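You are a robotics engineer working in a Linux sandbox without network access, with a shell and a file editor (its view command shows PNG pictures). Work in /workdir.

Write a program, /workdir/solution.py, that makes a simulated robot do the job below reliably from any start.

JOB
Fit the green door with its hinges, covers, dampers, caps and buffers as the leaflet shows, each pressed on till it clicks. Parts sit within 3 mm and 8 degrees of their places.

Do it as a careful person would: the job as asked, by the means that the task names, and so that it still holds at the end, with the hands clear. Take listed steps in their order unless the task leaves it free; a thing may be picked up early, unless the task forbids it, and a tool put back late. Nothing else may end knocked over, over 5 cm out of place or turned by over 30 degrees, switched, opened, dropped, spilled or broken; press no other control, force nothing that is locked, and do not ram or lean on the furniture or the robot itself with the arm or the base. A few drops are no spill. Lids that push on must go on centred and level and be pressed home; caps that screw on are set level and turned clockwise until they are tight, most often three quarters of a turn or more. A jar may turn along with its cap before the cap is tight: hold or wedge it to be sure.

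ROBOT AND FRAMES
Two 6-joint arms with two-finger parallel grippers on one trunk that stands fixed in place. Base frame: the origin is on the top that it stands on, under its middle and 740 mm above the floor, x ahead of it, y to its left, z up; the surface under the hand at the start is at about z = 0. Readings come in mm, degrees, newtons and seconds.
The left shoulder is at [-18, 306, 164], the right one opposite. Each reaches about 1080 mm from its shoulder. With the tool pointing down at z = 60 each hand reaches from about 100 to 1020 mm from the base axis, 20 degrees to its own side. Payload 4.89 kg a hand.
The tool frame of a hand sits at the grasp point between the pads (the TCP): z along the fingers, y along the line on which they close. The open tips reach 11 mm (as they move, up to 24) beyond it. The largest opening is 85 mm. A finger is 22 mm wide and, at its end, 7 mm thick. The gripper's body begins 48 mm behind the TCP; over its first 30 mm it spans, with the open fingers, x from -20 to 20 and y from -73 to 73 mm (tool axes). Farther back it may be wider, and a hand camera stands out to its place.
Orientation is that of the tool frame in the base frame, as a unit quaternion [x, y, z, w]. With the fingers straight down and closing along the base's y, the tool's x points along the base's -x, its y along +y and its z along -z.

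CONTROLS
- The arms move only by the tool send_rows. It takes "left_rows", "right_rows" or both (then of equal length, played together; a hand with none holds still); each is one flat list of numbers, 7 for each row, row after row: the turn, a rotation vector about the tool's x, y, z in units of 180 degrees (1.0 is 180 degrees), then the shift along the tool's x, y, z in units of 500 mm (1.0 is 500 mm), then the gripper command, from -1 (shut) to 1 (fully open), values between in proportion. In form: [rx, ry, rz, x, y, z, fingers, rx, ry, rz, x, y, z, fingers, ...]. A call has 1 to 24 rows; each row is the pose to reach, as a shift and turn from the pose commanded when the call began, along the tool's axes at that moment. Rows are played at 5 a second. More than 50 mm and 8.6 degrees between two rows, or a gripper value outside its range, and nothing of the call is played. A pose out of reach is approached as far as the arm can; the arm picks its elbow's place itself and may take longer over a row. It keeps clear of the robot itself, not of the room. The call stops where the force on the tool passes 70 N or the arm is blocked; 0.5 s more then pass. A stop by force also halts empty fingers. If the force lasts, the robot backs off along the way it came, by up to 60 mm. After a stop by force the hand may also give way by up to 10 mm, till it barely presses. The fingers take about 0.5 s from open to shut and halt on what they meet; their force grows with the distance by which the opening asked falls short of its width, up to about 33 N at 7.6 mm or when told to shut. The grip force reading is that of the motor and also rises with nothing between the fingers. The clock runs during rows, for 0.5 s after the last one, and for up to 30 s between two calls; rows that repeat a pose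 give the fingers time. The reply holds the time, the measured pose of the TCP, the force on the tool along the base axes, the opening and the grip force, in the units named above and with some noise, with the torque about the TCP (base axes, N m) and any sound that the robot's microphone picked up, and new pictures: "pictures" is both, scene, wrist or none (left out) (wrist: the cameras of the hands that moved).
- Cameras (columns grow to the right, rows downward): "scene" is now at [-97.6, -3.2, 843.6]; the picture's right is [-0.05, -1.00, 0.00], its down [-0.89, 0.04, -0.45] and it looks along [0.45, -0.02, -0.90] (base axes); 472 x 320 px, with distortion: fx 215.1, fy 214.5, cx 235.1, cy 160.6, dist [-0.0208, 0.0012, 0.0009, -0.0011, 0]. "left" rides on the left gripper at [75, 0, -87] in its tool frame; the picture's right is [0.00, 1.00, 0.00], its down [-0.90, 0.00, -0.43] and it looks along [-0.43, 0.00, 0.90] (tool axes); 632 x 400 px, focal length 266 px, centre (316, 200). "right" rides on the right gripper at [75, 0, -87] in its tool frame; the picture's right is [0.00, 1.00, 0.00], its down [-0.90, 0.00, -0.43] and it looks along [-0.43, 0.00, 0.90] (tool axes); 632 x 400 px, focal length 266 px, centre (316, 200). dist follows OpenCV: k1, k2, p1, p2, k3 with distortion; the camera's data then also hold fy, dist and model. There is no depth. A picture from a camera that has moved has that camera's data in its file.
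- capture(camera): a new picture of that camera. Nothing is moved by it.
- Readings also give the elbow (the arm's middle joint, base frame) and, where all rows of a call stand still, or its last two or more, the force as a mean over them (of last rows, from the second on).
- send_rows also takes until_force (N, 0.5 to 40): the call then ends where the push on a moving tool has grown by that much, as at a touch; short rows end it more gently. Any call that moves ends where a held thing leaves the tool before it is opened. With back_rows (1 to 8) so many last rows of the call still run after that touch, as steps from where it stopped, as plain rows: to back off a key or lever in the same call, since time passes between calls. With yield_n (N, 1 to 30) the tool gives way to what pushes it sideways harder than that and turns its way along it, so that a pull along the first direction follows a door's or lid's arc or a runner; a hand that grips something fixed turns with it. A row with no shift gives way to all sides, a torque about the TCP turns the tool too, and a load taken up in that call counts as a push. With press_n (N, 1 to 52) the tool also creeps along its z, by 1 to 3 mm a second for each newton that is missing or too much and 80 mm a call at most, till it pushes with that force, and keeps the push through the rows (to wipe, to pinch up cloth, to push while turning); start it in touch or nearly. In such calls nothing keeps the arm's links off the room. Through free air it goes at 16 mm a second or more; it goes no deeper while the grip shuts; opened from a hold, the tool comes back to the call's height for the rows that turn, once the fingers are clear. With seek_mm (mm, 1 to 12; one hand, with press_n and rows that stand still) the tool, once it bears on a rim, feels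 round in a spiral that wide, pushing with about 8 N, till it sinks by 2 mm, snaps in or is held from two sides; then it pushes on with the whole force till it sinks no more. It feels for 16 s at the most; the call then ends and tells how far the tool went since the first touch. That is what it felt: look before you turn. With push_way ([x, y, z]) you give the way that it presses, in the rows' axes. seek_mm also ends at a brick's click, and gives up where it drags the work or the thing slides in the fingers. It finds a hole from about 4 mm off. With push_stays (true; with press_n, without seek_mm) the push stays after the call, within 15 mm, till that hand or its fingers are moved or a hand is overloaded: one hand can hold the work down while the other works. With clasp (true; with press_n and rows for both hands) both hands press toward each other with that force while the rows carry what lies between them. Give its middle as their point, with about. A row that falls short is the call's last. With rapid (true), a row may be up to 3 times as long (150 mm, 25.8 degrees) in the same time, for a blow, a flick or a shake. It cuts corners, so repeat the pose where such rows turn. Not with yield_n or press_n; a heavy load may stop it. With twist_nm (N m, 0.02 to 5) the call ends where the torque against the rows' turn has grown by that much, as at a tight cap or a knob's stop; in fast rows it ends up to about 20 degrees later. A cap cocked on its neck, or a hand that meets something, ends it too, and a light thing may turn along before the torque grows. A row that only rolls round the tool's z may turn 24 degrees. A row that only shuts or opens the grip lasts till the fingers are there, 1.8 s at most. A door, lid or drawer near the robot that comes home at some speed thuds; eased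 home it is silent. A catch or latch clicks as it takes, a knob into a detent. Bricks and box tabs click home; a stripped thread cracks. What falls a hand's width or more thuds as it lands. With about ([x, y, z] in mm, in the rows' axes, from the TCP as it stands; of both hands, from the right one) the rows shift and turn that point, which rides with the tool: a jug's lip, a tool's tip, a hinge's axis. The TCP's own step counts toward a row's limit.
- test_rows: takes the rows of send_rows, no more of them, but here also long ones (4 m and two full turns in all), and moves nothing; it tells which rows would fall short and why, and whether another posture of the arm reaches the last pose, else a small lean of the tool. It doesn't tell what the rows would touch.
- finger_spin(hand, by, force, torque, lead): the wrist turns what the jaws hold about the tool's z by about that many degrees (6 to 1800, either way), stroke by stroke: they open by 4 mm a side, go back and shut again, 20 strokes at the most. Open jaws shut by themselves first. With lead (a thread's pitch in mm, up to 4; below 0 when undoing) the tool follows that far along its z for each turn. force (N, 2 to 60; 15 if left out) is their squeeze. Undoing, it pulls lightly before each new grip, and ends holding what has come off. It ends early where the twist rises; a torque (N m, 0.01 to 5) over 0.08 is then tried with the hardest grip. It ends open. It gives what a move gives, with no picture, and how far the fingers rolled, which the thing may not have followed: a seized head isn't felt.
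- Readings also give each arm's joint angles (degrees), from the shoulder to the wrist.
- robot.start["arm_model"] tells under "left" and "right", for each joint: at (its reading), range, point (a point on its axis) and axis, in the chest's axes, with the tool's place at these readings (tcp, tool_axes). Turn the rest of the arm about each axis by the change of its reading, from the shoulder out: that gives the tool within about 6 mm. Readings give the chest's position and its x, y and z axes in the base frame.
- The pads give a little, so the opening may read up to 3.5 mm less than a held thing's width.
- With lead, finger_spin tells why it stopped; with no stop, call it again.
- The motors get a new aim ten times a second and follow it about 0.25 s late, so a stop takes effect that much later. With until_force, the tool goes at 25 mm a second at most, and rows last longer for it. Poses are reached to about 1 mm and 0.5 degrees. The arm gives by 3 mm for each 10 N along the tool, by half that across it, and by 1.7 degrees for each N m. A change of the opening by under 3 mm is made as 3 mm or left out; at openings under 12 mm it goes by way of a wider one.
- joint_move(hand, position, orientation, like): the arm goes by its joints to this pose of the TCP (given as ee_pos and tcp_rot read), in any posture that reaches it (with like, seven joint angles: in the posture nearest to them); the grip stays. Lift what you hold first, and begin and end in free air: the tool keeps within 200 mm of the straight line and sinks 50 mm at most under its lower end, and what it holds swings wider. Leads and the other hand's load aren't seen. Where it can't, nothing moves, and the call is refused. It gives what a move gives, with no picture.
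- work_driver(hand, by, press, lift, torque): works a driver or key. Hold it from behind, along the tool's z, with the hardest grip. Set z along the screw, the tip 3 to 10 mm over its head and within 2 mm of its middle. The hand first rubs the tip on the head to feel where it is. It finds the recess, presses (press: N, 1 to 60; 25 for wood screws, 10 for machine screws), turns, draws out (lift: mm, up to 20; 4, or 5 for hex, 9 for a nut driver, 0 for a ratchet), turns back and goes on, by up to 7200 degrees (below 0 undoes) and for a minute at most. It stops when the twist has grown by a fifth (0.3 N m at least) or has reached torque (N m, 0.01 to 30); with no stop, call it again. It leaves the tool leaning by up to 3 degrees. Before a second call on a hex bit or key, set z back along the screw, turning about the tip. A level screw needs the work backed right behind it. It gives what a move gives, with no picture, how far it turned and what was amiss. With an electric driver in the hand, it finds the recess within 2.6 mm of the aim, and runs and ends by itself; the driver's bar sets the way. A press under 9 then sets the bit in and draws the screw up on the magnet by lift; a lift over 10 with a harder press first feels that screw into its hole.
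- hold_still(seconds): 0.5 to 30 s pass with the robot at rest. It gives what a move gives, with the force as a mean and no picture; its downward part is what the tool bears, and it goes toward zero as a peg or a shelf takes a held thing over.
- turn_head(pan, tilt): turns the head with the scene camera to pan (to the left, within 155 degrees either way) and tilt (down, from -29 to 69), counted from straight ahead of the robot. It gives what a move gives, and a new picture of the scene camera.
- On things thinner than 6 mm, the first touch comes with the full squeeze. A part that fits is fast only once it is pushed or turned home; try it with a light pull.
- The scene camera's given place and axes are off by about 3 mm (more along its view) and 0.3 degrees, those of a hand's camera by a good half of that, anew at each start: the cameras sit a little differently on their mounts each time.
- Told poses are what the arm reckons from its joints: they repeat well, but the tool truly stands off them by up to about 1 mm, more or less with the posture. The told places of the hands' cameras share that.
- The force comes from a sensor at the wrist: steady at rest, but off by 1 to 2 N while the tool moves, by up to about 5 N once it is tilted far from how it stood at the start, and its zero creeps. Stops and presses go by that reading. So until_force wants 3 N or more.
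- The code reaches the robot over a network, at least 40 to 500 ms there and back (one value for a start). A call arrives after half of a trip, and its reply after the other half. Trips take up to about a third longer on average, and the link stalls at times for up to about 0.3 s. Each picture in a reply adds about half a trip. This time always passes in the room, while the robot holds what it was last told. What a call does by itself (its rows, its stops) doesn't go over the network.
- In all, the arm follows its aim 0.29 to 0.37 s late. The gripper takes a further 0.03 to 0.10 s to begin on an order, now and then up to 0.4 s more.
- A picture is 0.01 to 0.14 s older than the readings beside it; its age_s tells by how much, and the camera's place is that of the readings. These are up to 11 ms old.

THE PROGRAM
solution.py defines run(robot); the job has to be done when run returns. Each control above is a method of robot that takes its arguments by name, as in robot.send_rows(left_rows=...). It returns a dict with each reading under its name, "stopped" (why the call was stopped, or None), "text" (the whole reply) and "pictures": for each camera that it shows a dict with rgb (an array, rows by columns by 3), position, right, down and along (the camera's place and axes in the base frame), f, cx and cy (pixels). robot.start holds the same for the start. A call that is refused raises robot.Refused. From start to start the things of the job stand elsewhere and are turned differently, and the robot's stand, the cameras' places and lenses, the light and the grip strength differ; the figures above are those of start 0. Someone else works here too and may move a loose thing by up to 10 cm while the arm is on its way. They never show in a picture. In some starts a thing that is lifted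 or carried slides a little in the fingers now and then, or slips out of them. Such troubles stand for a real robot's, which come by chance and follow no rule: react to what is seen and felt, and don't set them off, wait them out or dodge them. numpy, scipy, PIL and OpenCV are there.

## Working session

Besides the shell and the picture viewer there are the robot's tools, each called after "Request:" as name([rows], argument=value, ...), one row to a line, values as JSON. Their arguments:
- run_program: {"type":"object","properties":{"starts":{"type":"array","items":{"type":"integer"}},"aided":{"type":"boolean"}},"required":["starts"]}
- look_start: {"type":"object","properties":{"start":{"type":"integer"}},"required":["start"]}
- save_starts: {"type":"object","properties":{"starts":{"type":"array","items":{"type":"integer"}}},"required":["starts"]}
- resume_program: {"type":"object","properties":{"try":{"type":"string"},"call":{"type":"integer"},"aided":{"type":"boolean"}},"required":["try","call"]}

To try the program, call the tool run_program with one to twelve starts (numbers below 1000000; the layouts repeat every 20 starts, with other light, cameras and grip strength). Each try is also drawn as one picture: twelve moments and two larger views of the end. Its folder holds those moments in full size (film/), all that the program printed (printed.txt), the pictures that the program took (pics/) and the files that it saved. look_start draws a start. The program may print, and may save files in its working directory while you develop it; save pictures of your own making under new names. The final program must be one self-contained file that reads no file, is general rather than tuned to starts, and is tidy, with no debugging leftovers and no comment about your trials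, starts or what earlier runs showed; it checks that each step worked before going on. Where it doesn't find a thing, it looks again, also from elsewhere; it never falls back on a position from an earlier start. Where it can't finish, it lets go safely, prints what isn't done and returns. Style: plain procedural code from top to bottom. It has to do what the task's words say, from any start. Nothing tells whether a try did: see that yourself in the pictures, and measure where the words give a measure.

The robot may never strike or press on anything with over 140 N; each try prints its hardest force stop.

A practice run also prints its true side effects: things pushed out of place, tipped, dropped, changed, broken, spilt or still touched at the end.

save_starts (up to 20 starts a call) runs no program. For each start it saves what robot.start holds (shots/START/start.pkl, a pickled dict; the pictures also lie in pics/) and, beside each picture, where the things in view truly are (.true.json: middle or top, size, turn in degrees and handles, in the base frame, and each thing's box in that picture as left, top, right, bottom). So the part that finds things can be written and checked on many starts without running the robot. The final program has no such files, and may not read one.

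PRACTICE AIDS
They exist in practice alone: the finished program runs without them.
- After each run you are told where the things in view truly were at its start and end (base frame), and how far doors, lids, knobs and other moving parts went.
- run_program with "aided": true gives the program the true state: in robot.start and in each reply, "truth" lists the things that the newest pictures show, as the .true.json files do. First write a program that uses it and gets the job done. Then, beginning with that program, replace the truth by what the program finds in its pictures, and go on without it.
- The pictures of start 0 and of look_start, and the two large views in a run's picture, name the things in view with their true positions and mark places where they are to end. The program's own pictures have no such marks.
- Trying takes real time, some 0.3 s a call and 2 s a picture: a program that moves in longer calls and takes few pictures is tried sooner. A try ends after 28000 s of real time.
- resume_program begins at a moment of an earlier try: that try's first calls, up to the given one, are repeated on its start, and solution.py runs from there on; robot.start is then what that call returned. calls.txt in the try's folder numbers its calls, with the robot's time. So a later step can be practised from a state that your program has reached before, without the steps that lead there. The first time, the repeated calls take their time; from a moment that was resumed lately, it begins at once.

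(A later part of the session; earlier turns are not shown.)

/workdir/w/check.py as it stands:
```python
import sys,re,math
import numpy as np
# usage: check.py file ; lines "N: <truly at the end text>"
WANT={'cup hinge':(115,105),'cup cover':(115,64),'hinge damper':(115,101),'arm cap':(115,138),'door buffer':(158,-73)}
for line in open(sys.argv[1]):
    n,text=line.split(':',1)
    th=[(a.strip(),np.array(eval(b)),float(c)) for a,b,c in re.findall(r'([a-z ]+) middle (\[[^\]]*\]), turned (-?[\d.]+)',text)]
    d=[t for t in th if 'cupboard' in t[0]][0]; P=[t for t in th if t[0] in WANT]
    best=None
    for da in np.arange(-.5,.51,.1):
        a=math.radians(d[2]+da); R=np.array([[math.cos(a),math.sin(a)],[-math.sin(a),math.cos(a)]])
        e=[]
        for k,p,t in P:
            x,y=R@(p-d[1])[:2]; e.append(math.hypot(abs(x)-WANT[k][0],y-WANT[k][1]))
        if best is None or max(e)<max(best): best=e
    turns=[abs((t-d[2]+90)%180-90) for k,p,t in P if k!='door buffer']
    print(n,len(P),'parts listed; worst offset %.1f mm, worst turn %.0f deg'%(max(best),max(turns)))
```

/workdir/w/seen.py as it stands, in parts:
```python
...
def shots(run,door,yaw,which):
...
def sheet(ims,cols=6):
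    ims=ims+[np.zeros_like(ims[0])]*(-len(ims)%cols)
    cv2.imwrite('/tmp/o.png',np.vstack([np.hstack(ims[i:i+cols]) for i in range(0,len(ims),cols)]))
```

Request:
run_program(starts=[211,212,213,214,215,216,217,218,219,224,225,238], aided=false)

```text
start 211: the program ran to its end; ended at 1148 s after 614 calls; force stops 0; side effects: none; picture: runs/032_start211/film.png
truly, at the start (base frame, mm): green cupboard door middle [257.0, 41.0, 22.0], turned -166.0 degrees; cup hinge middle [407.0, 291.0, 26.0], turned 110.0 degrees; cup hinge middle [400.0, -256.0, 32.0], turned -90.0 degrees; cup cover middle [192.0, -236.0, 13.0], turned -15.0 degrees; hinge damper middle [470.0, 391.0, 14.0], turned -167.0 degrees; arm cap middle [256.0, 382.0, 15.0], turned 159.0 degrees; arm cap middle [317.0, -366.0, 15.0], turned -147.0 degrees; pad plate middle [345.0, -725.0, 5.0], turned -90.0 degrees; leaflet middle [509.0, -850.0, 133.0], turned -90.0 degrees; spares block middle [175.0, -675.0, 8.0], turned -90.0 degrees
truly, at the end (base frame, mm): green cupboard door middle [261.0, 41.0, 22.0], turned -166.0 degrees; cup hinge middle [398.0, -33.0, 34.0], turned -166.0 degrees; cup hinge middle [175.0, -90.0, 34.0], turned -166.0 degrees; cup cover middle [388.0, 7.0, 34.0], turned -166.0 degrees; cup cover middle [165.0, -50.0, 34.0], turned -166.0 degrees; hinge damper middle [397.0, -30.0, 51.0], turned -166.0 degrees; hinge damper middle [174.0, -87.0, 51.0], turned -166.0 degrees; arm cap middle [183.0, -123.0, 45.0], turned -166.0 degrees; arm cap middle [407.0, -66.0, 45.0], turned 15.0 degrees; door buffer middle [396.0, 150.0, 35.0], turned -151.0 degrees; door buffer middle [89.0, 72.0, 35.0], turned 89.0 degrees; hinge parts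 board middle [315.0, 4.0, 13.0], turned -90.0 degrees; leaflet middle [575.0, -10.0, 133.0], turned -90.0 degrees
Setback: the hinge is not seen to lie on its seat.
All parts are fitted.

start 212: the program ran to its end; ended at 1003 s after 521 calls; force stops 0; side effects: none; picture: runs/032_start212/film.png
truly, at the start (base frame, mm): green cupboard door middle [414.0, 38.0, 25.0], turned -91.0 degrees; cup hinge middle [494.0, 370.0, 22.0], turned 169.0 degrees; cup hinge middle [520.0, -285.0, 19.0], turned -129.0 degrees; cup cover middle [229.0, 306.0, 13.0], turned -113.0 degrees; cup cover middle [368.0, -366.0, 10.0], turned -90.0 degrees; hinge damper middle [316.0, 269.0, 20.0], turned 163.0 degrees; hinge damper middle [313.0, -235.0, 20.0], turned -4.0 degrees; arm cap middle [356.0, 412.0, 15.0], turned 138.0 degrees; arm cap middle [231.0, -300.0, 15.0], turned 139.0 degrees; leaflet middle [625.0, 40.0, 133.0], turned -90.0 degrees; hinge parts board middle [365.0, 40.0, 13.0], turned -90.0 degrees; new rubber mount middle [293.0, -645.0, 28.0], turned -90.0 degrees; pad plate middle [395.0, -675.0, 5.0], turned -90.0 degrees; spares block middle [225.0, -625.0, 8.0], turned -90.0 degrees; leaflet middle [559.0, -800.0, 133.0], turned -90.0 degrees
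truly, at the end (base frame, mm): green cupboard door middle [346.0, 37.0, 25.0], turned -90.0 degrees; cup hinge middle [450.0, 153.0, 41.0], turned -90.0 degrees; cup hinge middle [452.0, -77.0, 41.0], turned -90.0 degrees; cup cover middle [409.0, 153.0, 39.0], turned -89.0 degrees; cup cover middle [411.0, -77.0, 39.0], turned -90.0 degrees; hinge damper middle [446.0, 153.0, 58.0], turned -90.0 degrees; hinge damper middle [448.0, -77.0, 58.0], turned -89.0 degrees; arm cap middle [484.0, 153.0, 53.0], turned -90.0 degrees; arm cap middle [485.0, -77.0, 53.0], turned -90.0 degrees; door buffer middle [274.0, -121.0, 34.0], turned 67.0 degrees; door buffer middle [272.0, 195.0, 34.0], turned 35.0 degrees; hinge parts board middle [366.0, 40.0, 13.0], turned -90.0 degrees; leaflet middle [625.0, 40.0, 133.0], turned -90.0 degrees
All parts are fitted.

start 213: the program ran to its end; ended at 990 s after 507 calls; force stops 0; side effects: none; picture: runs/032_start213/film.png
truly, at the start (base frame, mm): green cupboard door middle [297.0, 36.0, 25.0], turned 123.0 degrees; cup hinge middle [252.0, 402.0, 24.0], turned -116.0 degrees; cup hinge middle [240.0, -303.0, 22.0], turned 148.0 degrees; cup cover middle [264.0, 349.0, 13.0], turned 71.0 degrees; cup cover middle [267.0, -342.0, 12.0], turned -88.0 degrees; hinge damper middle [311.0, 275.0, 20.0], turned 29.0 degrees; hinge damper middle [533.0, -297.0, 13.0], turned 108.0 degrees; arm cap middle [514.0, 386.0, 15.0], turned 85.0 degrees; arm cap middle [353.0, -358.0, 15.0], turned 151.0 degrees; door buffer middle [325.0, -313.0, 16.0], turned 145.0 degrees; cracked rubber mount middle [293.0, -605.0, 28.0], turned -90.0 degrees; new rubber mount middle [293.0, -645.0, 28.0], turned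 -90.0 degrees; cracked rubber mount middle [248.0, -605.0, 28.0], turned -90.0 degrees; pad plate middle [395.0, -675.0, 5.0], turned -90.0 degrees; new rubber mount middle [248.0, -645.0, 28.0], turned -90.0 degrees; spares block middle [225.0, -625.0, 8.0], turned -90.0 degrees
truly, at the end (base frame, mm): green cupboard door middle [297.0, 33.0, 25.0], turned 122.0 degrees; cup hinge middle [148.0, 75.0, 41.0], turned 122.0 degrees; cup hinge middle [269.0, -120.0, 41.0], turned 122.0 degrees; cup cover middle [182.0, 97.0, 39.0], turned -58.0 degrees; cup cover middle [304.0, -98.0, 39.0], turned -58.0 degrees; hinge damper middle [151.0, 77.0, 58.0], turned 123.0 degrees; hinge damper middle [273.0, -118.0, 58.0], turned 122.0 degrees; arm cap middle [119.0, 57.0, 53.0], turned 122.0 degrees; arm cap middle [241.0, -137.0, 53.0], turned 122.0 degrees; door buffer middle [276.0, 206.0, 34.0], turned 6.0 degrees
Setback: a damper is not where it was thought to be.
Setback: a damper is not where it was thought to be.
All parts are fitted.

start 214: the program ran to its end; ended at 1168 s after 512 calls; force stops 0; side effects: none; picture: runs/032_start214/film.png
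truly, at the start (base frame, mm): green cupboard door middle [357.0, 119.0, 25.0], turned 93.0 degrees; cup hinge middle [451.0, 350.0, 32.0], turned -90.0 degrees; cup hinge middle [528.0, -254.0, 19.0], turned -106.0 degrees; cup cover middle [288.0, -255.0, 13.0], turned 69.0 degrees; hinge damper middle [330.0, 436.0, 20.0], turned 150.0 degrees; hinge damper middle [274.0, -152.0, 20.0], turned 104.0 degrees; arm cap middle [348.0, -305.0, 15.0], turned -13.0 degrees; door buffer middle [374.0, -147.0, 16.0], turned -1.0 degrees; cracked rubber mount middle [293.0, -555.0, 28.0], turned -90.0 degrees; new rubber mount middle [293.0, -595.0, 28.0], turned -90.0 degrees; pad plate middle [395.0, -625.0, 5.0], turned -90.0 degrees; spares block middle [225.0, -575.0, 8.0], turned -90.0 degrees; leaflet middle [559.0, -750.0, 133.0], turned -90.0 degrees
truly, at the end (base frame, mm): green cupboard door middle [358.0, 121.0, 25.0], turned 91.0 degrees; cup hinge middle [250.0, 233.0, 41.0], turned 91.0 degrees; cup hinge middle [256.0, 3.0, 41.0], turned 91.0 degrees; cup cover middle [291.0, 234.0, 39.0], turned 91.0 degrees; cup cover middle [297.0, 4.0, 39.0], turned -89.0 degrees; hinge damper middle [254.0, 233.0, 58.0], turned 92.0 degrees; hinge damper middle [260.0, 3.0, 58.0], turned 92.0 degrees; arm cap middle [217.0, 232.0, 53.0], turned 90.0 degrees; arm cap middle [222.0, 2.0, 53.0], turned -89.0 degrees; door buffer middle [435.0, -36.0, 34.0], turned 24.0 degrees; door buffer middle [427.0, 280.0, 34.0], turned 8.0 degrees; leaflet middle [625.0, 90.0, 133.0], turned -90.0 degrees; hinge parts board middle [365.0, 92.0, 13.0], turned -90.0 degrees; cracked rubber mount middle [293.0, -555.0, 28.0], turned -90.0 degrees
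Setback: a damper is not where it was thought to be.
All parts are fitted.

start 215: the program ran to its end; ended at 930 s after 512 calls; force stops 0; side effects: none; picture: runs/032_start215/film.png
truly, at the start (base frame, mm): green cupboard door middle [330.0, 90.0, 25.0], turned -90.0 degrees; cup hinge middle [453.0, 348.0, 32.0], turned -90.0 degrees; cup hinge middle [320.0, -335.0, 13.0], turned 102.0 degrees; cup cover middle [507.0, -284.0, 12.0], turned -154.0 degrees; hinge damper middle [543.0, 422.0, 12.0], turned -30.0 degrees; hinge damper middle [193.0, -128.0, 12.0], turned 168.0 degrees; arm cap middle [301.0, 356.0, 15.0], turned -4.0 degrees; arm cap middle [498.0, -142.0, 15.0], turned -145.0 degrees; leaflet middle [627.0, 91.0, 133.0], turned -90.0 degrees; pad plate middle [395.0, -625.0, 5.0], turned -90.0 degrees; leaflet middle [559.0, -750.0, 133.0], turned -90.0 degrees; hinge parts board middle [365.0, 90.0, 13.0], turned -90.0 degrees; spares block middle [225.0, -575.0, 8.0], turned -90.0 degrees
truly, at the end (base frame, mm): green cupboard door middle [329.0, 90.0, 25.0], turned -91.0 degrees; cup hinge middle [433.0, -26.0, 41.0], turned -91.0 degrees; cup cover middle [394.0, 205.0, 39.0], turned 89.0 degrees; cup cover middle [392.0, -25.0, 39.0], turned -91.0 degrees; hinge damper middle [429.0, -26.0, 58.0], turned -90.0 degrees; arm cap middle [467.0, -26.0, 53.0], turned -91.0 degrees; door buffer middle [258.0, 249.0, 34.0], turned -10.0 degrees; pad plate middle [395.0, -625.0, 5.0], turned -90.0 degrees; hinge parts board middle [366.0, 90.0, 13.0], turned -90.0 degrees; leaflet middle [559.0, -750.0, 133.0], turned -90.0 degrees
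All parts are fitted.

start 216: the program ran to its end; ended at 1330 s after 702 calls; force stops 0; side effects: none; picture: runs/032_start216/film.png
truly, at the start (base frame, mm): green cupboard door middle [326.0, 183.0, 22.0], turned 7.0 degrees; cup hinge middle [531.0, 479.0, 17.0], turned -21.0 degrees; cup hinge middle [255.0, -253.0, 22.0], turned -73.0 degrees; cup cover middle [295.0, -158.0, 13.0], turned 172.0 degrees; hinge damper middle [224.0, 334.0, 20.0], turned 10.0 degrees; hinge damper middle [494.0, -199.0, 20.0], turned -58.0 degrees; arm cap middle [213.0, -97.0, 10.0], turned -23.0 degrees; door buffer middle [505.0, 3.0, 16.0], turned 28.0 degrees; leaflet middle [625.0, 90.0, 133.0], turned -90.0 degrees; hinge parts board middle [365.0, 90.0, 13.0], turned -90.0 degrees
truly, at the end (base frame, mm): green cupboard door middle [332.0, 186.0, 22.0], turned 6.0 degrees; cup hinge middle [207.0, 277.0, 43.0], turned 6.0 degrees; cup hinge middle [435.0, 301.0, 43.0], turned 6.0 degrees; cup cover middle [440.0, 261.0, 39.0], turned 7.0 degrees; cup cover middle [211.0, 236.0, 39.0], turned -174.0 degrees; hinge damper middle [436.0, 297.0, 60.0], turned 6.0 degrees; hinge damper middle [207.0, 272.0, 60.0], turned 6.0 degrees; arm cap middle [431.0, 334.0, 57.0], turned 6.0 degrees; arm cap middle [203.0, 310.0, 57.0], turned -174.0 degrees; door buffer middle [183.0, 96.0, 29.0], turned -11.0 degrees; door buffer middle [497.0, 129.0, 29.0], turned 0.0 degrees; hinge parts board middle [370.0, 94.0, 13.0], turned -90.0 degrees; leaflet middle [625.0, 90.0, 133.0], turned -90.0 degrees
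Setback: the cover is not seen to lie on its seat.
All parts are fitted.

start 217: the program ran to its end; ended at 1890 s after 837 calls; force stops 0; side effects: none; picture: runs/032_start217/film.png
truly, at the start (base frame, mm): green cupboard door middle [303.0, 60.0, 22.0], turned 173.0 degrees; cup hinge middle [192.0, 261.0, 16.0], turned 146.0 degrees; cup hinge middle [268.0, -202.0, 22.0], turned -116.0 degrees; cup cover middle [228.0, 229.0, 13.0], turned -122.0 degrees; cup cover middle [225.0, -280.0, 12.0], turned 18.0 degrees; hinge damper middle [346.0, 266.0, 20.0], turned -117.0 degrees; hinge damper middle [297.0, -317.0, 20.0], turned -68.0 degrees; arm cap middle [521.0, 255.0, 10.0], turned -165.0 degrees; arm cap middle [501.0, -343.0, 15.0], turned -11.0 degrees; door buffer middle [298.0, -362.0, 16.0], turned -178.0 degrees; hinge parts board middle [365.0, -10.0, 13.0], turned -90.0 degrees; leaflet middle [625.0, -10.0, 133.0], turned -90.0 degrees; cracked rubber mount middle [293.0, -655.0, 28.0], turned -90.0 degrees; new rubber mount middle [293.0, -695.0, 28.0], turned -90.0 degrees; pad plate middle [395.0, -725.0, 5.0], turned -90.0 degrees; spares block middle [225.0, -675.0, 8.0], turned -90.0 degrees
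truly, at the end (base frame, mm): green cupboard door middle [307.0, 60.0, 22.0], turned 173.0 degrees; cup hinge middle [180.0, -32.0, 34.0], turned 173.0 degrees; cup hinge middle [408.0, -59.0, 34.0], turned 173.0 degrees; cup cover middle [413.0, -18.0, 34.0], turned 173.0 degrees; cup cover middle [185.0, 9.0, 34.0], turned 173.0 degrees; hinge damper middle [409.0, -55.0, 51.0], turned 173.0 degrees; hinge damper middle [180.0, -29.0, 51.0], turned 173.0 degrees; arm cap middle [176.0, -66.0, 45.0], turned 173.0 degrees; arm cap middle [404.0, -92.0, 45.0], turned -7.0 degrees; door buffer middle [472.0, 113.0, 35.0], turned 81.0 degrees; door buffer middle [158.0, 150.0, 35.0], turned 91.0 degrees; hinge parts board middle [368.0, -10.0, 13.0], turned -90.0 degrees; leaflet middle [625.0, -10.0, 133.0], turned -90.0 degrees
Setback: the hinge has slipped from the fingers.
Setback: a hinge is not where it was thought to be.
Setback: a hinge can't be found.
Setback: a hinge can't be found.
All parts are fitted.

start 218: the program ran to its end; ended at 1003 s after 592 calls; force stops 0; side effects: none; picture: runs/032_start218/film.png
truly, at the start (base frame, mm): green cupboard door middle [296.0, 106.0, 25.0], turned -41.0 degrees; cup hinge middle [459.0, 370.0, 26.0], turned 111.0 degrees; cup hinge middle [201.0, -192.0, 19.0], turned 73.0 degrees; cup cover middle [270.0, 360.0, 13.0], turned -90.0 degrees; cup cover middle [292.0, -315.0, 11.0], turned -18.0 degrees; hinge damper middle [256.0, 426.0, 20.0], turned -115.0 degrees; hinge damper middle [333.0, -178.0, 20.0], turned -111.0 degrees; arm cap middle [514.0, 449.0, 10.0], turned 5.0 degrees; arm cap middle [509.0, -152.0, 15.0], turned 43.0 degrees; door buffer middle [288.0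, -189.0, 16.0], turned 123.0 degrees; leaflet middle [559.0, -750.0, 133.0], turned -90.0 degrees; hinge parts board middle [365.0, 90.0, 13.0], turned -90.0 degrees; leaflet middle [625.0, 90.0, 133.0], turned -90.0 degrees
truly, at the end (base frame, mm): green cupboard door middle [301.0, 106.0, 25.0], turned -40.0 degrees; cup hinge middle [279.0, 261.0, 41.0], turned -39.0 degrees; cup hinge middle [456.0, 114.0, 41.0], turned -40.0 degrees; cup cover middle [253.0, 229.0, 39.0], turned -39.0 degrees; cup cover middle [430.0, 82.0, 39.0], turned -40.0 degrees; hinge damper middle [276.0, 257.0, 58.0], turned -39.0 degrees; hinge damper middle [454.0, 111.0, 58.0], turned -40.0 degrees; door buffer middle [132.0, 151.0, 34.0], turned -91.0 degrees; leaflet middle [625.0, 90.0, 133.0], turned -90.0 degrees; hinge parts board middle [367.0, 90.0, 13.0], turned -90.0 degrees; cracked rubber mount middle [293.0, -555.0, 28.0], turned -90.0 degrees
Setback: the cover is not seen to lie on its seat.
All parts are fitted.

start 219: the program ran to its end; ended at 960 s after 536 calls; force stops 0; side effects: none; picture: runs/032_start219/film.png
truly, at the start (base frame, mm): green cupboard door middle [332.0, 80.0, 25.0], turned 87.0 degrees; cup hinge middle [501.0, 432.0, 15.0], turned 60.0 degrees; cup hinge middle [516.0, -201.0, 17.0], turned -59.0 degrees; cup cover middle [323.0, -183.0, 13.0], turned 152.0 degrees; hinge damper middle [253.0, -256.0, 20.0], turned 102.0 degrees; arm cap middle [317.0, 392.0, 15.0], turned 27.0 degrees; arm cap middle [332.0, -274.0, 15.0], turned 158.0 degrees; door buffer middle [340.0, -234.0, 16.0], turned 103.0 degrees; cracked rubber mount middle [293.0, -555.0, 28.0], turned -90.0 degrees; new rubber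 mount middle [293.0, -595.0, 28.0], turned -90.0 degrees; pad plate middle [395.0, -625.0, 5.0], turned -90.0 degrees; spares block middle [225.0, -575.0, 8.0], turned -90.0 degrees; leaflet middle [559.0, -750.0, 133.0], turned -90.0 degrees
truly, at the end (base frame, mm): green cupboard door middle [329.0, 78.0, 25.0], turned 85.0 degrees; cup hinge middle [234.0, 201.0, 41.0], turned 85.0 degrees; cup hinge middle [215.0, -28.0, 41.0], turned 85.0 degrees; cup cover middle [275.0, 198.0, 39.0], turned -95.0 degrees; cup cover middle [256.0, -31.0, 39.0], turned 85.0 degrees; hinge damper middle [238.0, 201.0, 58.0], turned 85.0 degrees; hinge damper middle [219.0, -28.0, 58.0], turned 85.0 degrees; arm cap middle [201.0, 204.0, 53.0], turned 85.0 degrees; arm cap middle [182.0, -25.0, 53.0], turned 85.0 degrees; door buffer middle [389.0, -85.0, 34.0], turned -17.0 degrees; hinge parts board middle [348.0, 105.0, 13.0], turned -91.0 degrees; leaflet middle [625.0, 90.0, 133.0], turned -90.0 degrees; cracked rubber mount middle [293.0, -555.0, 28.0], turned -90.0 degrees
Setback: the hinge did not go into its seat.
Setback: the hinge has slipped from the fingers.
All parts are fitted.

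start 224: the program ran to its end; ended at 961 s after 543 calls; force stops 0; side effects: none; picture: runs/032_start224/film.png
truly, at the start (base frame, mm): green cupboard door middle [309.0, 162.0, 22.0], turned -168.0 degrees; cup hinge middle [387.0, 482.0, 22.0], turned 153.0 degrees; cup hinge middle [479.0, -274.0, 26.0], turned 129.0 degrees; cup cover middle [511.0, 358.0, 12.0], turned -48.0 degrees; cup cover middle [246.0, -258.0, 13.0], turned 50.0 degrees; hinge damper middle [301.0, -154.0, 20.0], turned 144.0 degrees; arm cap middle [314.0, 382.0, 15.0], turned -22.0 degrees; arm cap middle [232.0, -139.0, 15.0], turned 103.0 degrees; door buffer middle [524.0, 446.0, 7.0], turned 17.0 degrees; pad plate middle [395.0, -625.0, 5.0], turned -90.0 degrees; leaflet middle [559.0, -750.0, 133.0], turned -90.0 degrees; spares block middle [225.0, -575.0, 8.0], turned -90.0 degrees
truly, at the end (base frame, mm): green cupboard door middle [311.0, 165.0, 22.0], turned -169.0 degrees; cup hinge middle [445.0, 84.0, 34.0], turned -169.0 degrees; cup hinge middle [219.0, 38.0, 34.0], turned -169.0 degrees; cup cover middle [437.0, 124.0, 34.0], turned -167.0 degrees; cup cover middle [211.0, 79.0, 34.0], turned -171.0 degrees; hinge damper middle [219.0, 42.0, 51.0], turned -169.0 degrees; hinge damper middle [444.0, 87.0, 51.0], turned -169.0 degrees; arm cap middle [226.0, 5.0, 45.0], turned 11.0 degrees; arm cap middle [452.0, 51.0, 45.0], turned -169.0 degrees; door buffer middle [142.0, 204.0, 35.0], turned -112.0 degrees; door buffer middle [452.0, 267.0, 35.0], turned -131.0 degrees; hinge parts board middle [367.0, 92.0, 13.0], turned -90.0 degrees
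All parts are fitted.

start 225: the program ran to its end; ended at 1013 s after 569 calls; force stops 0; side effects: none; picture: runs/032_start225/film.png
truly, at the start (base frame, mm): green cupboard door middle [293.0, 101.0, 25.0], turned 97.0 degrees; cup hinge middle [453.0, 348.0, 32.0], turned -90.0 degrees; cup hinge middle [453.0, -168.0, 32.0], turned -90.0 degrees; cup cover middle [280.0, 472.0, 13.0], turned 159.0 degrees; cup cover middle [501.0, -310.0, 11.0], turned 148.0 degrees; hinge damper middle [496.0, 418.0, 20.0], turned -99.0 degrees; hinge damper middle [364.0, -218.0, 20.0], turned 66.0 degrees; arm cap middle [359.0, 447.0, 15.0], turned -175.0 degrees; arm cap middle [344.0, -285.0, 15.0], turned -132.0 degrees; leaflet middle [625.0, 90.0, 133.0], turned -90.0 degrees; hinge parts board middle [365.0, 90.0, 13.0], turned -90.0 degrees; leaflet middle [559.0, -750.0, 133.0], turned -90.0 degrees; pad plate middle [395.0, -625.0, 5.0], turned -90.0 degrees
truly, at the end (base frame, mm): green cupboard door middle [294.0, 101.0, 25.0], turned 97.0 degrees; cup hinge middle [203.0, -26.0, 39.0], turned 97.0 degrees; cup hinge middle [174.0, 202.0, 34.0], turned 97.0 degrees; cup cover middle [215.0, 207.0, 34.0], turned 97.0 degrees; cup cover middle [244.0, -21.0, 39.0], turned -83.0 degrees; hinge damper middle [177.0, 203.0, 51.0], turned 97.0 degrees; hinge damper middle [206.0, -25.0, 56.0], turned 97.0 degrees; arm cap middle [141.0, 198.0, 45.0], turned -83.0 degrees; arm cap middle [169.0, -30.0, 50.0], turned -83.0 degrees; door buffer middle [385.0, -46.0, 41.0], turned 134.0 degrees; door buffer middle [346.0, 267.0, 34.0], turned 13.0 degrees; hinge parts board middle [366.0, 90.0, 13.0], turned -90.0 degrees;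 leaflet middle [625.0, 90.0, 133.0], turned -90.0 degrees; cracked rubber mount middle [292.0, -555.0, 28.0], turned -90.0 degrees
Setback: the hinge has not clicked.
Setback: the cap or the door has shifted.
Setback: the buffer is not seen to lie on its seat.
All parts are fitted.

start 238: the program ran to its end; ended at 1176 s after 673 calls; force stops 0; side effects: none; picture: runs/032_start238/film.png
truly, at the start (base frame, mm): green cupboard door middle [296.0, 106.0, 25.0], turned -41.0 degrees; cup hinge middle [459.0, 370.0, 26.0], turned 111.0 degrees; cup hinge middle [201.0, -192.0, 19.0], turned 73.0 degrees; cup cover middle [270.0, 360.0, 13.0], turned -90.0 degrees; cup cover middle [292.0, -315.0, 11.0], turned -18.0 degrees; hinge damper middle [256.0, 426.0, 20.0], turned -115.0 degrees; hinge damper middle [333.0, -178.0, 20.0], turned -111.0 degrees; arm cap middle [514.0, 449.0, 10.0], turned 5.0 degrees; arm cap middle [509.0, -152.0, 15.0], turned 43.0 degrees; leaflet middle [625.0, 90.0, 133.0], turned -90.0 degrees; hinge parts board middle [365.0, 90.0, 13.0], turned -90.0 degrees; leaflet middle [559.0, -750.0, 133.0], turned -90.0 degrees; pad plate middle [395.0, -625.0, 5.0], turned -90.0 degrees
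truly, at the end (base frame, mm): green cupboard door middle [300.0, 109.0, 25.0], turned -41.0 degrees; cup hinge middle [456.0, 113.0, 41.0], turned -41.0 degrees; cup cover middle [429.0, 82.0, 39.0], turned -41.0 degrees; hinge damper middle [453.0, 110.0, 58.0], turned -40.0 degrees; arm cap middle [477.0, 139.0, 53.0], turned 140.0 degrees; arm cap middle [303.0, 289.0, 53.0], turned -40.0 degrees; door buffer middle [132.0, 156.0, 34.0], turned -121.0 degrees; leaflet middle [625.0, 90.0, 133.0], turned -90.0 degrees; hinge parts board middle [367.0, 91.0, 13.0], turned -90.0 degrees; cracked rubber mount middle [293.0, -555.0, 28.0], turned -90.0 degrees
Setback: the cover is not seen to lie on its seat.
Setback: a damper is not where it was thought to be.
Setback: the cap has slipped from the fingers.
Setback: the buffer is no longer as it was seen.
All parts are fitted.
```

```bash
cd /workdir && cat > /tmp/e32.txt <<'E'
211: green cupboard door middle [261.0, 41.0, 22.0], turned -166.0 degrees; cup hinge middle [398.0, -33.0, 34.0], turned -166.0 degrees; cup hinge middle [175.0, -90.0, 34.0], turned -166.0 degrees; cup cover middle [388.0, 7.0, 34.0], turned -166.0 degrees; cup cover middle [165.0, -50.0, 34.0], turned -166.0 degrees; hinge damper middle [397.0, -30.0, 51.0], turned -166.0 degrees; hinge damper middle [174.0, -87.0, 51.0], turned -166.0 degrees; arm cap middle [183.0, -123.0, 45.0], turned -166.0 degrees; arm cap middle [407.0, -66.0, 45.0], turned 15.0 degrees; door buffer middle [396.0, 150.0, 35.0], turned -151.0 degrees; door buffer middle [89.0, 72.0, 35.0], turned 89.0
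212: green cupboard door middle [346.0, 37.0, 25.0], turned -90.0 degrees; cup hinge middle [450.0, 153.0, 41.0], turned -90.0 degrees; cup hinge middle [452.0, -77.0, 41.0], turned -90.0 degrees; cup cover middle [409.0, 153.0, 39.0], turned -89.0 degrees; cup cover middle [411.0, -77.0, 39.0], turned -90.0 degrees; hinge damper middle [446.0, 153.0, 58.0], turned -90.0 degrees; hinge damper middle [448.0, -77.0, 58.0], turned -89.0 degrees; arm cap middle [484.0, 153.0, 53.0], turned -90.0 degrees; arm cap middle [485.0, -77.0, 53.0], turned -90.0 degrees; door buffer middle [274.0, -121.0, 34.0], turned 67.0 degrees; door buffer middle [272.0, 195.0, 34.0], turned 35.0
213: green cupboard door middle [297.0, 33.0, 25.0], turned 122.0 degrees; cup hinge middle [148.0, 75.0, 41.0], turned 122.0 degrees; cup hinge middle [269.0, -120.0, 41.0], turned 122.0 degrees; cup cover middle [182.0, 97.0, 39.0], turned -58.0 degrees; cup cover middle [304.0, -98.0, 39.0], turned -58.0 degrees; hinge damper middle [151.0, 77.0, 58.0], turned 123.0 degrees; hinge damper middle [273.0, -118.0, 58.0], turned 122.0 degrees; arm cap middle [119.0, 57.0, 53.0], turned 122.0 degrees; arm cap middle [241.0, -137.0, 53.0], turned 122.0 degrees; door buffer middle [276.0, 206.0, 34.0], turned 6.0
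214: green cupboard door middle [358.0, 121.0, 25.0], turned 91.0 degrees; cup hinge middle [250.0, 233.0, 41.0], turned 91.0 degrees; cup hinge middle [256.0, 3.0, 41.0], turned 91.0 degrees; cup cover middle [291.0, 234.0, 39.0], turned 91.0 degrees; cup cover middle [297.0, 4.0, 39.0], turned -89.0 degrees; hinge damper middle [254.0, 233.0, 58.0], turned 92.0 degrees; hinge damper middle [260.0, 3.0, 58.0], turned 92.0 degrees; arm cap middle [217.0, 232.0, 53.0], turned 90.0 degrees; arm cap middle [222.0, 2.0, 53.0], turned -89.0 degrees; door buffer middle [435.0, -36.0, 34.0], turned 24.0 degrees; door buffer middle [427.0, 280.0, 34.0], turned 8.0
215: green cupboard door middle [329.0, 90.0, 25.0], turned -91.0 degrees; cup hinge middle [433.0, -26.0, 41.0], turned -91.0 degrees; cup cover middle [394.0, 205.0, 39.0], turned 89.0 degrees; cup cover middle [392.0, -25.0, 39.0], turned -91.0 degrees; hinge damper middle [429.0, -26.0, 58.0], turned -90.0 degrees; arm cap middle [467.0, -26.0, 53.0], turned -91.0 degrees; door buffer middle [258.0, 249.0, 34.0], turned -10.0
216: green cupboard door middle [332.0, 186.0, 22.0], turned 6.0 degrees; cup hinge middle [207.0, 277.0, 43.0], turned 6.0 degrees; cup hinge middle [435.0, 301.0, 43.0], turned 6.0 degrees; cup cover middle [440.0, 261.0, 39.0], turned 7.0 degrees; cup cover middle [211.0, 236.0, 39.0], turned -174.0 degrees; hinge damper middle [436.0, 297.0, 60.0], turned 6.0 degrees; hinge damper middle [207.0, 272.0, 60.0], turned 6.0 degrees; arm cap middle [431.0, 334.0, 57.0], turned 6.0 degrees; arm cap middle [203.0, 310.0, 57.0], turned -174.0 degrees; door buffer middle [183.0, 96.0, 29.0], turned -11.0 degrees; door buffer middle [497.0, 129.0, 29.0], turned 0.0
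217: green cupboard door middle [307.0, 60.0, 22.0], turned 173.0 degrees; cup hinge middle [180.0, -32.0, 34.0], turned 173.0 degrees; cup hinge middle [408.0, -59.0, 34.0], turned 173.0 degrees; cup cover middle [413.0, -18.0, 34.0], turned 173.0 degrees; cup cover middle [185.0, 9.0, 34.0], turned 173.0 degrees; hinge damper middle [409.0, -55.0, 51.0], turned 173.0 degrees; hinge damper middle [180.0, -29.0, 51.0], turned 173.0 degrees; arm cap middle [176.0, -66.0, 45.0], turned 173.0 degrees; arm cap middle [404.0, -92.0, 45.0], turned -7.0 degrees; door buffer middle [472.0, 113.0, 35.0], turned 81.0 degrees; door buffer middle [158.0, 150.0, 35.0], turned 91.0
218: green cupboard door middle [301.0, 106.0, 25.0], turned -40.0 degrees; cup hinge middle [279.0, 261.0, 41.0], turned -39.0 degrees; cup hinge middle [456.0, 114.0, 41.0], turned -40.0 degrees; cup cover middle [253.0, 229.0, 39.0], turned -39.0 degrees; cup cover middle [430.0, 82.0, 39.0], turned -40.0 degrees; hinge damper middle [276.0, 257.0, 58.0], turned -39.0 degrees; hinge damper middle [454.0, 111.0, 58.0], turned -40.0 degrees; door buffer middle [132.0, 151.0, 34.0], turned -91.0
219: green cupboard door middle [329.0, 78.0, 25.0], turned 85.0 degrees; cup hinge middle [234.0, 201.0, 41.0], turned 85.0 degrees; cup hinge middle [215.0, -28.0, 41.0], turned 85.0 degrees; cup cover middle [275.0, 198.0, 39.0], turned -95.0 degrees; cup cover middle [256.0, -31.0, 39.0], turned 85.0 degrees; hinge damper middle [238.0, 201.0, 58.0], turned 85.0 degrees; hinge damper middle [219.0, -28.0, 58.0], turned 85.0 degrees; arm cap middle [201.0, 204.0, 53.0], turned 85.0 degrees; arm cap middle [182.0, -25.0, 53.0], turned 85.0 degrees; door buffer middle [389.0, -85.0, 34.0], turned -17.0
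224: green cupboard door middle [311.0, 165.0, 22.0], turned -169.0 degrees; cup hinge middle [445.0, 84.0, 34.0], turned -169.0 degrees; cup hinge middle [219.0, 38.0, 34.0], turned -169.0 degrees; cup cover middle [437.0, 124.0, 34.0], turned -167.0 degrees; cup cover middle [211.0, 79.0, 34.0], turned -171.0 degrees; hinge damper middle [219.0, 42.0, 51.0], turned -169.0 degrees; hinge damper middle [444.0, 87.0, 51.0], turned -169.0 degrees; arm cap middle [226.0, 5.0, 45.0], turned 11.0 degrees; arm cap middle [452.0, 51.0, 45.0], turned -169.0 degrees; door buffer middle [142.0, 204.0, 35.0], turned -112.0 degrees; door buffer middle [452.0, 267.0, 35.0], turned -131.0
225: green cupboard door middle [294.0, 101.0, 25.0], turned 97.0 degrees; cup hinge middle [203.0, -26.0, 39.0], turned 97.0 degrees; cup hinge middle [174.0, 202.0, 34.0], turned 97.0 degrees; cup cover middle [215.0, 207.0, 34.0], turned 97.0 degrees; cup cover middle [244.0, -21.0, 39.0], turned -83.0 degrees; hinge damper middle [177.0, 203.0, 51.0], turned 97.0 degrees; hinge damper middle [206.0, -25.0, 56.0], turned 97.0 degrees; arm cap middle [141.0, 198.0, 45.0], turned -83.0 degrees; arm cap middle [169.0, -30.0, 50.0], turned -83.0 degrees; door buffer middle [385.0, -46.0, 41.0], turned 134.0 degrees; door buffer middle [346.0, 267.0, 34.0], turned 13.0
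238: green cupboard door middle [300.0, 109.0, 25.0], turned -41.0 degrees; cup hinge middle [456.0, 113.0, 41.0], turned -41.0 degrees; cup cover middle [429.0, 82.0, 39.0], turned -41.0 degrees; hinge damper middle [453.0, 110.0, 58.0], turned -40.0 degrees; arm cap middle [477.0, 139.0, 53.0], turned 140.0 degrees; arm cap middle [303.0, 289.0, 53.0], turned -40.0 degrees; door buffer middle [132.0, 156.0, 34.0], turned -121.0
E
python3 w/check.py /tmp/e32.txt; python3 - <<'E'
exec(open('/workdir/w/seen.py').read())
B=['b-','b+'];H=['h-','h+']
ims=shots('032_start215',(329,90,25),-91,H+B)+shots('032_start213',(297,33,25),122,B)+shots('032_start218',(301,106,25),-40,H+B)+shots('032_start219',(329,78,25),85,B)+shots('032_start238',(300,109,25),-41,H+B)
sheet(ims,6)
for f in glob.glob('/workdir/shots/19/pics/*.true.json'):
    for o in json.load(open(f))['things']:
        if 'board' in o['name']: print(o['name'],o['centre'])
E
```

```text
211 10 parts listed; worst offset 2.0 mm, worst turn 1 deg
212 10 parts listed; worst offset 0.8 mm, worst turn 1 deg
213 9 parts listed; worst offset 1.0 mm, worst turn 1 deg
214 10 parts listed; worst offset 1.1 mm, worst turn 1 deg
215 6 parts listed; worst offset 1.0 mm, worst turn 1 deg
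216 10 parts listed; worst offset 2.0 mm, worst turn 1 deg
217 10 parts listed; worst offset 2.3 mm, worst turn 0 deg
218 7 parts listed; worst offset 0.9 mm, worst turn 1 deg
219 9 parts listed; worst offset 0.5 mm, worst turn 0 deg
224 10 parts listed; worst offset 2.0 mm, worst turn 2 deg
225 10 parts listed; worst offset 2.5 mm, worst turn 0 deg
238 6 parts listed; worst offset 0.9 mm, worst turn 1 deg
green cupboard door [332.0, 80.0, 25.0]
hinge parts board [347.0, 105.0, 13.0]
green cupboard door [332.0, 80.0, 25.0]
hinge parts board [347.0, 105.0, 13.0]
green cupboard door [332.0, 80.0, 25.0]
hinge parts board [347.0, 105.0, 13.0]
```

View /tmp/o.png

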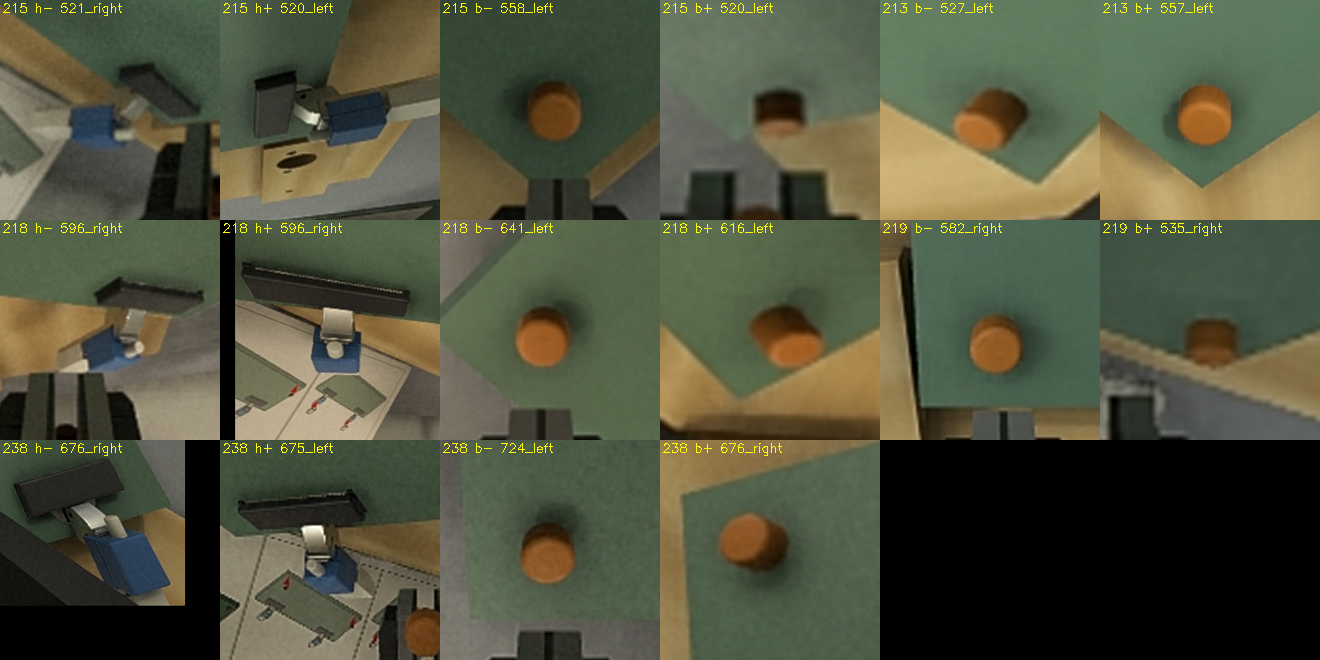

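View /workdir/runs/032_start217/film.png

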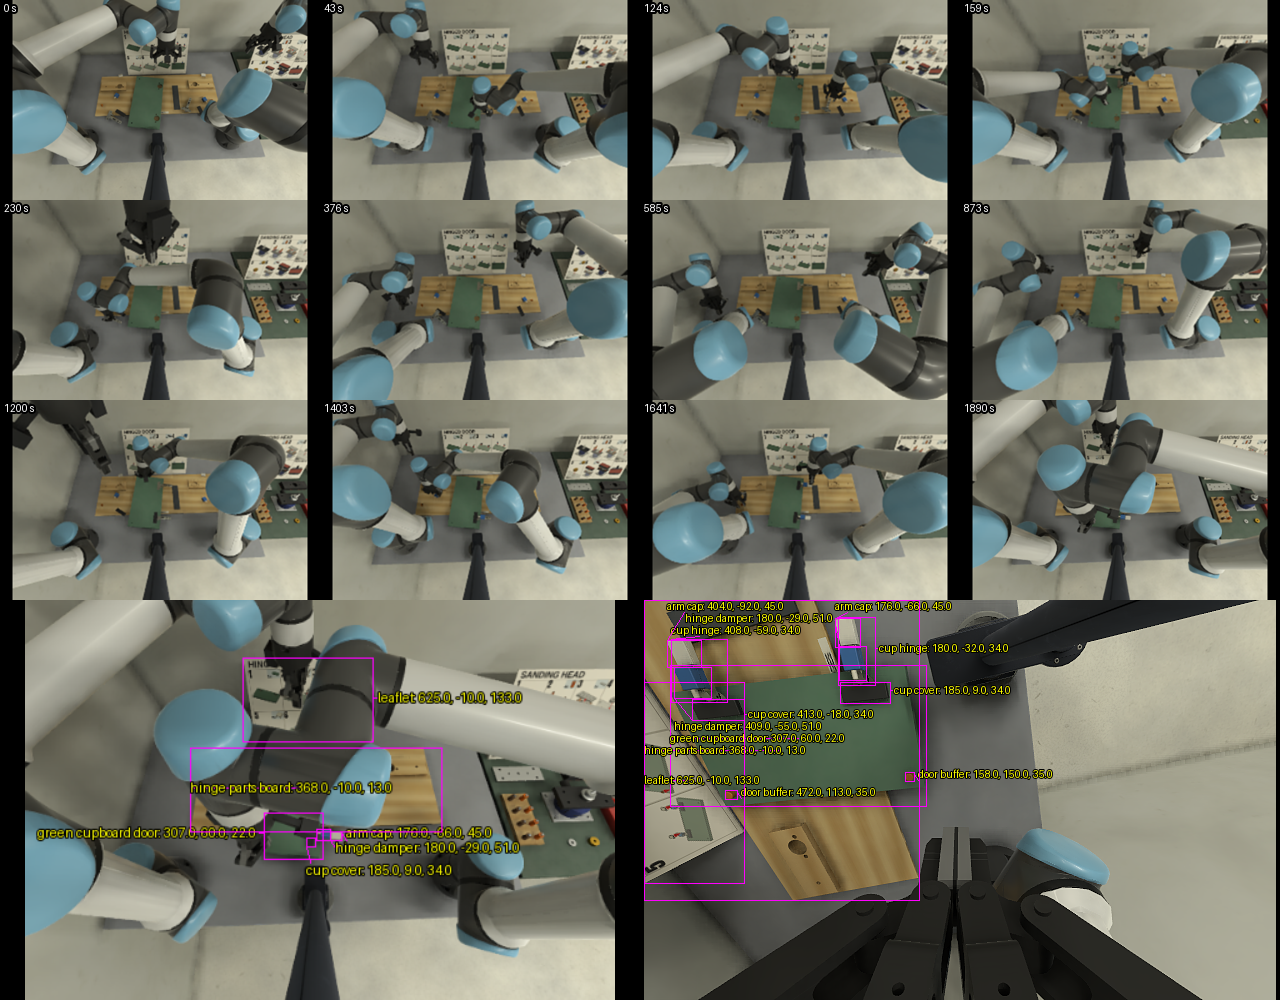

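```bash
cd /workdir && sed -n '/^def look_round/,$p' src/e_look.py | sed -n 1,260p
```

```text
def look_round(hands, target, distance, count, spread=35):
    """Pictures of a place from several sides, by the first of the hands that can take them."""
    views = []
    for hand in hands:
        with contextlib.suppress(NoView):
            while len(views) < count:
                views.append(look_at(hand, target, distance, views, spread))
    if not views:
        raise NoView(f"neither hand can get a view of {np.round(target)}")
    return views


def glance(hand, pose):
    """A picture from higher up and aside, with the hand turned as it is at that pose."""
    extra, boxes = hand_balls(opening(hand), W.load[hand]), scene_boxes()
    for x, y, up in (-60, 0, 70), (-35, 0, 60), (0, 45, 50), (0, -45, 50), (0, 0, 60):
        q = solve_arm(hand, shift(0, 0, up) @ pose @ shift(x, y, 0))
        if q is not None and arm_gap(hand, q, extra, boxes, standing_balls(OTHER[hand])) > 12:
            travel(hand, q)
            break
    return take_view(hand)


def survey(spots, distance=320):
    """Look down at these places, given in the board's axes."""
    views = []
    for x, y in spots:
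        target = put(W.board, (x, y, JIG_TOP))
        with contextlib.suppress(NoView):
            views.append(look_at(lookers(target)[0], target, distance, leans=((5, 0), (-14, 0), (20, 0))))
    return views


SURVEY = [(side * x, y) for side in (-1, 1)
          for x, y in ((20, 0), (210, 100), (400, 100), (400, -110), (210, -110), (300, 0))]


def sink(points, heights, tilt=None):
    """How a thing settles on what is at these heights under its points, given from its centre of weight.

    Gives its tilt toward x and y and its rise, and the heights that are left.
    """
    plane = points * (1, 1, 0) + UP
    move = linprog((0, 0, 1), -plane, heights, bounds=[(tilt and -tilt, tilt)] * 2 + [(None, None)]).x
    return move, heights + plane @ move


def door_bearing():
    """The points of the door's underside, in its own x and y, that rest on the board."""
    under = ground_grid(np.eye(4), 180, 95, 5).reshape(-1, 3)
    heights = clearances(put(W.door, under) * (1, 1, 0) + 30 * UP, W.board @ MODELS["board"].boxes)
    return under[sink(under, np.minimum(heights, 30))[1] < 0.25, :2]


def settled(part, pose):
    """The pose in which a part would come to rest, if it were let go at that one."""
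    model = MODELS[part.kind]
    ground = np.concatenate([ground_boxes()[:2], blinds(part)])
    for _ in range(3):
        centre, points = put(pose, model.boxes[0][:3, 3]), put(pose, np.concatenate([model.at, model.points]))
        (x, y, rise), _ = sink(points - centre, clearances(points, boxes_near(ground, centre, 70)), 0.07)
        pose = shift(*centre + rise * UP) @ spin(np.degrees((y, -x, 0))) @ shift(*-centre) @ pose
    return pose


def set_door(pose):
    W.door = pose
    for part in W.parts:
        if part.seat is not None:
            part.pose = pose @ part.seat


BOARD_SHADOW = 0.6                      # the shadow at its foot makes the board seem that much lower
FLAT = (0, 0, 0, 1e7, 1e7, 0)           # springs that keep a thing's tilt
LEVEL = (0, 0, 1e5, 1e7, 1e7, 0)        # and its height too


def find_board(views):
    rough = rough_board(views)
    level = shift(*W.board[:2, 3], 0) @ turn(Z, heading(W.board))
    door = NO_BOXES if W.door is None else W.door @ MODELS["door"].boxes
    fits = [fit(MODELS["board"], start, views, (9, 7) + COARSE, door, (start, LEVEL))
            for start in (level, rough) if start is not None]
    W.board = max(fits, key=lambda found: found[1])[0]


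def find_door(views):
    """Find the door anew in views from high up; tells whether it was found."""
    rough = rough_door(views)
    if rough is None:
        return False
    whole = assembly()
    fits = [fit(whole, rough @ turn(Z, a), views, (12, 9) + COARSE) for a in (0, 180)]
    pose, score = max(fits, key=lambda found: found[1])
    if score > 0.3:
        set_door(pose)
    return score > 0.3


def balance_colours(views):
    """Take what is left of the colour cast out of each hand's camera, by the grey of the table."""
    grid = ground_grid(W.board @ shift(0, 0, 1), 500, 300, 10).reshape(-1, 3)
    for hand in HANDS:
        seen = [(view, grid[in_sight(view, grid, scene_boxes())]) for view in views if view.camera == hand]
        colours = [sample(view.image, project(view, points)[0]) for view, points in seen if len(points)]
        if colours:
            red, yellow = np.median(tints(np.concatenate(colours)), 1)
            gains = np.exp([0.02 - red, 0, yellow - 0.055]).astype(np.float32)
            W.gains[hand] = W.gains[hand] * gains
            for view, _ in seen:
                view.image *= gains


def calibrate(views):
    """Learn from near views of the door how the hands' cameras truly sit."""
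    for hand in HANDS[::-1]:
        cup = min((put(W.door, cup[:3, 3]) for cup in CUPS), key=lambda p: norm(p - W.shoulder[hand]))
        near = []
        for distance in 140, 140, 140, 200:
            near.append(look_at(hand, cup, distance, near, 40, 60))
        views = views + near
    door, score = fit(MODELS["door"], W.door, views, COARSE + COARSE, calibrate=True)
    board, _ = fit(MODELS["board"], W.board, views, COARSE, door @ MODELS["door"].boxes, (W.board, FLAT))
    W.board = shift(0, 0, -board[Z, 3]) @ board
    W.rise = shift(0, 0, -board[Z, 3] - BOARD_SHADOW)
    set_door(W.rise @ door)
    return score


def track_door(views, seat=None):
    """Take the door's place from near views of it; it keeps its height and tilt unless it has plainly rocked."""
    whole, loose = assembly(), part_boxes(p for p in W.parts if p.seat is None)
    pose, score = fit(whole, W.door, views, (12, 9) + COARSE, loose, (W.door, LEVEL))
    rocked = pose
    for _ in range(3):
        rocked, better = fit(whole, rocked, views, (9,) + COARSE, loose, (rocked, (0, 0, 3, 30, 30, 0)))
    if better > score + (0.03 if len(views) > 1 else 0.1) and angle(rocked[:3, Z], pose[:3, Z]) > 0.5:
        pose, score = rocked, better
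    if seat is not None:
        keep = np.add(LEVEL, (1, 1, 0, 0, 0, 300))
        pose, near = fit(assembly(seat[:3, 3], 75), pose, views, FINE, loose, (pose, keep))
        score = min(score, near + 0.1)
    if score < 0.4:
        W.door_known = False
        raise Setback("the door is not where it was")
    set_door(pose)
    return score


def track_board(views):
    """The board lies loose: take its place anew from what near views show of it."""
    on_it = np.concatenate([W.door @ MODELS["door"].boxes, part_boxes(W.parts)])
    pose, score = fit(MODELS["board"], W.board, views, COARSE, on_it, (W.board, np.add(LEVEL, (1, 1, 0, 0, 0, 3e4))))
    if score > 0.4:
        W.board = pose


def search_door():
    """Look for the door from high up, then take its place from near by."""
    views = survey([(-60, 0), (60, 0), (0, -110)], 340)
    if not find_door(views):
        views += survey(SURVEY)
        find_board(views)
        if not find_door(views):
            raise Setback("the door can't be found")
    for cup in CUPS:
        target = put(W.door, cup[:3, 3])
        views += look_round(lookers(target), target, 170, 2, 45)
    set_door(fit(assembly(), W.door, views, COARSE, part_boxes(p for p in W.parts if p.seat is None))[0])
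    W.door_known = True


def refine(part, start, views, reaches=COARSE):
    """Fit a loose part to the views, at rest on the ground if that fits about as well: (pose, score)."""
    model = MODELS[part.kind]
    pose, score = fit(model, start, views, reaches, blinds(part))
    rest = settled(part, pose) if part.kind != "hinge" and score > 0.2 else None
    if rest is not None and differs(part.kind, rest, pose) < 7:
        rest, other = fit(model, rest, views, COARSE[1:], blinds(part), (rest, LEVEL), np.eye(4))
        if other > score - 0.12:
            pose, score = rest, other
    if part.kind == "buffer":
        x, y, _ = (-UP if abs(pose[Z, Z]) < 0.9 else start[:3, X]) @ pose[:3, :3]
        pose = pose @ turn(Z, math.degrees(math.atan2(y, x)))
    return pose, score


def near_views(part, hands=None):
    target = middle_of(part)
    return look_round(hands or lookers(target), target, 110 + MODELS[part.kind].radius, 2)


def recognise(part, views):
    """A loose part's pose by near views of where it was, and how far that is to be believed."""
    def judge(start):
        pose, score = refine(part, start, views, (8, 6) + COARSE)
        expected = part.lying is not None and not part.misses and differs(part.kind, pose, part.pose) < 4
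        has_room = box_gap(pose @ MODELS[part.kind].boxes, taken) > -5
        return pose, has_room * max(merit(part.kind, pose, score, views, part), 0.85 * score * expected)

    taken = part_boxes(p for p in W.parts if p is not part and (p.seat is not None or p.kind == part.kind))
    pose, value = judge(part.pose)
    if value < 0.6 or part.kind != "hinge":
        other, _ = locate(part.kind, put(pose if value > 0.3 else part.pose, SEARCH[part.kind][0]), views, part)
        if other is not None:
            return max((pose, value), judge(other), key=lambda found: found[1])
    return pose, value


def neighbours(part):
    """The loose parts that lie near one, the nearest first."""
    loose = [p for p in W.parts if p is not part and p.pose is not None and p.seat is None]
    gaps = [box_gap(part_boxes([part]), part_boxes([p]), 40) for p in loose]
    return [loose[k] for k in np.argsort(gaps) if gaps[k] < 35]


def identify(part, views):
    """Take the poses of a loose part and its neighbours from near views; if they don't show the part, it is lost."""
    track_board(views)
    for neighbour in neighbours(part):
        pose, value = recognise(neighbour, views)
        if value > 0.45:
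            neighbour.pose = pose
    pose, value = recognise(part, views)
    in_doubt = part.lying is None and part.setbacks % 5 == 4
    if value < (0.53 if in_doubt else 0.38):
        part.pose, part.near = None, middle_of(part)
        part.misses.append(part.near)
        raise Setback(f"a {part.kind} is not where it was thought to be")
    part.pose = pose
    if value > 0.53 or part.lying is not None:
        part.misses = []
    return views


def inspect(part):
    """Look closely at a loose part and take its pose from that; tells the views."""
    views = []
    with contextlib.suppress(NoView):
        views = near_views(part)
    return identify(part, views)


def check_hand(hand, *views):
    """See how the part sits between the fingers now; the first view is the hand's own.

    One camera can't tell a shift along its line of sight, so a part that has plainly moved is taken to have slid down.
    """
    check_grip(hand)
    part, tool = W.load[hand], views[0].tool
    model, alone = MODELS[part.kind], [SimpleNamespace(**{**vars(view), "boxes": view.bare}) for view in views]
    guess = tool @ part.in_hand
    middle = put(guess, model.middle)
    x, _, z = (middle - camera_pose(views[0])[:3, 3]) @ tool[:3, :3]
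    sight = shift(*middle - tool[:3, 3]) @ tool @ turn(Y, math.degrees(math.atan2(x, z)))

    def fit_from(move, reaches, firm):
        start = sight @ move @ inv(sight) @ guess
        springs = firm, 10, 4 * firm if len(views) == 1 else firm, 1e4, 4 * firm + 200 * (part.kind == "buffer"), 1e4
        return fit(model, start, alone, reaches, hold=(start, springs), axes=sight)
```

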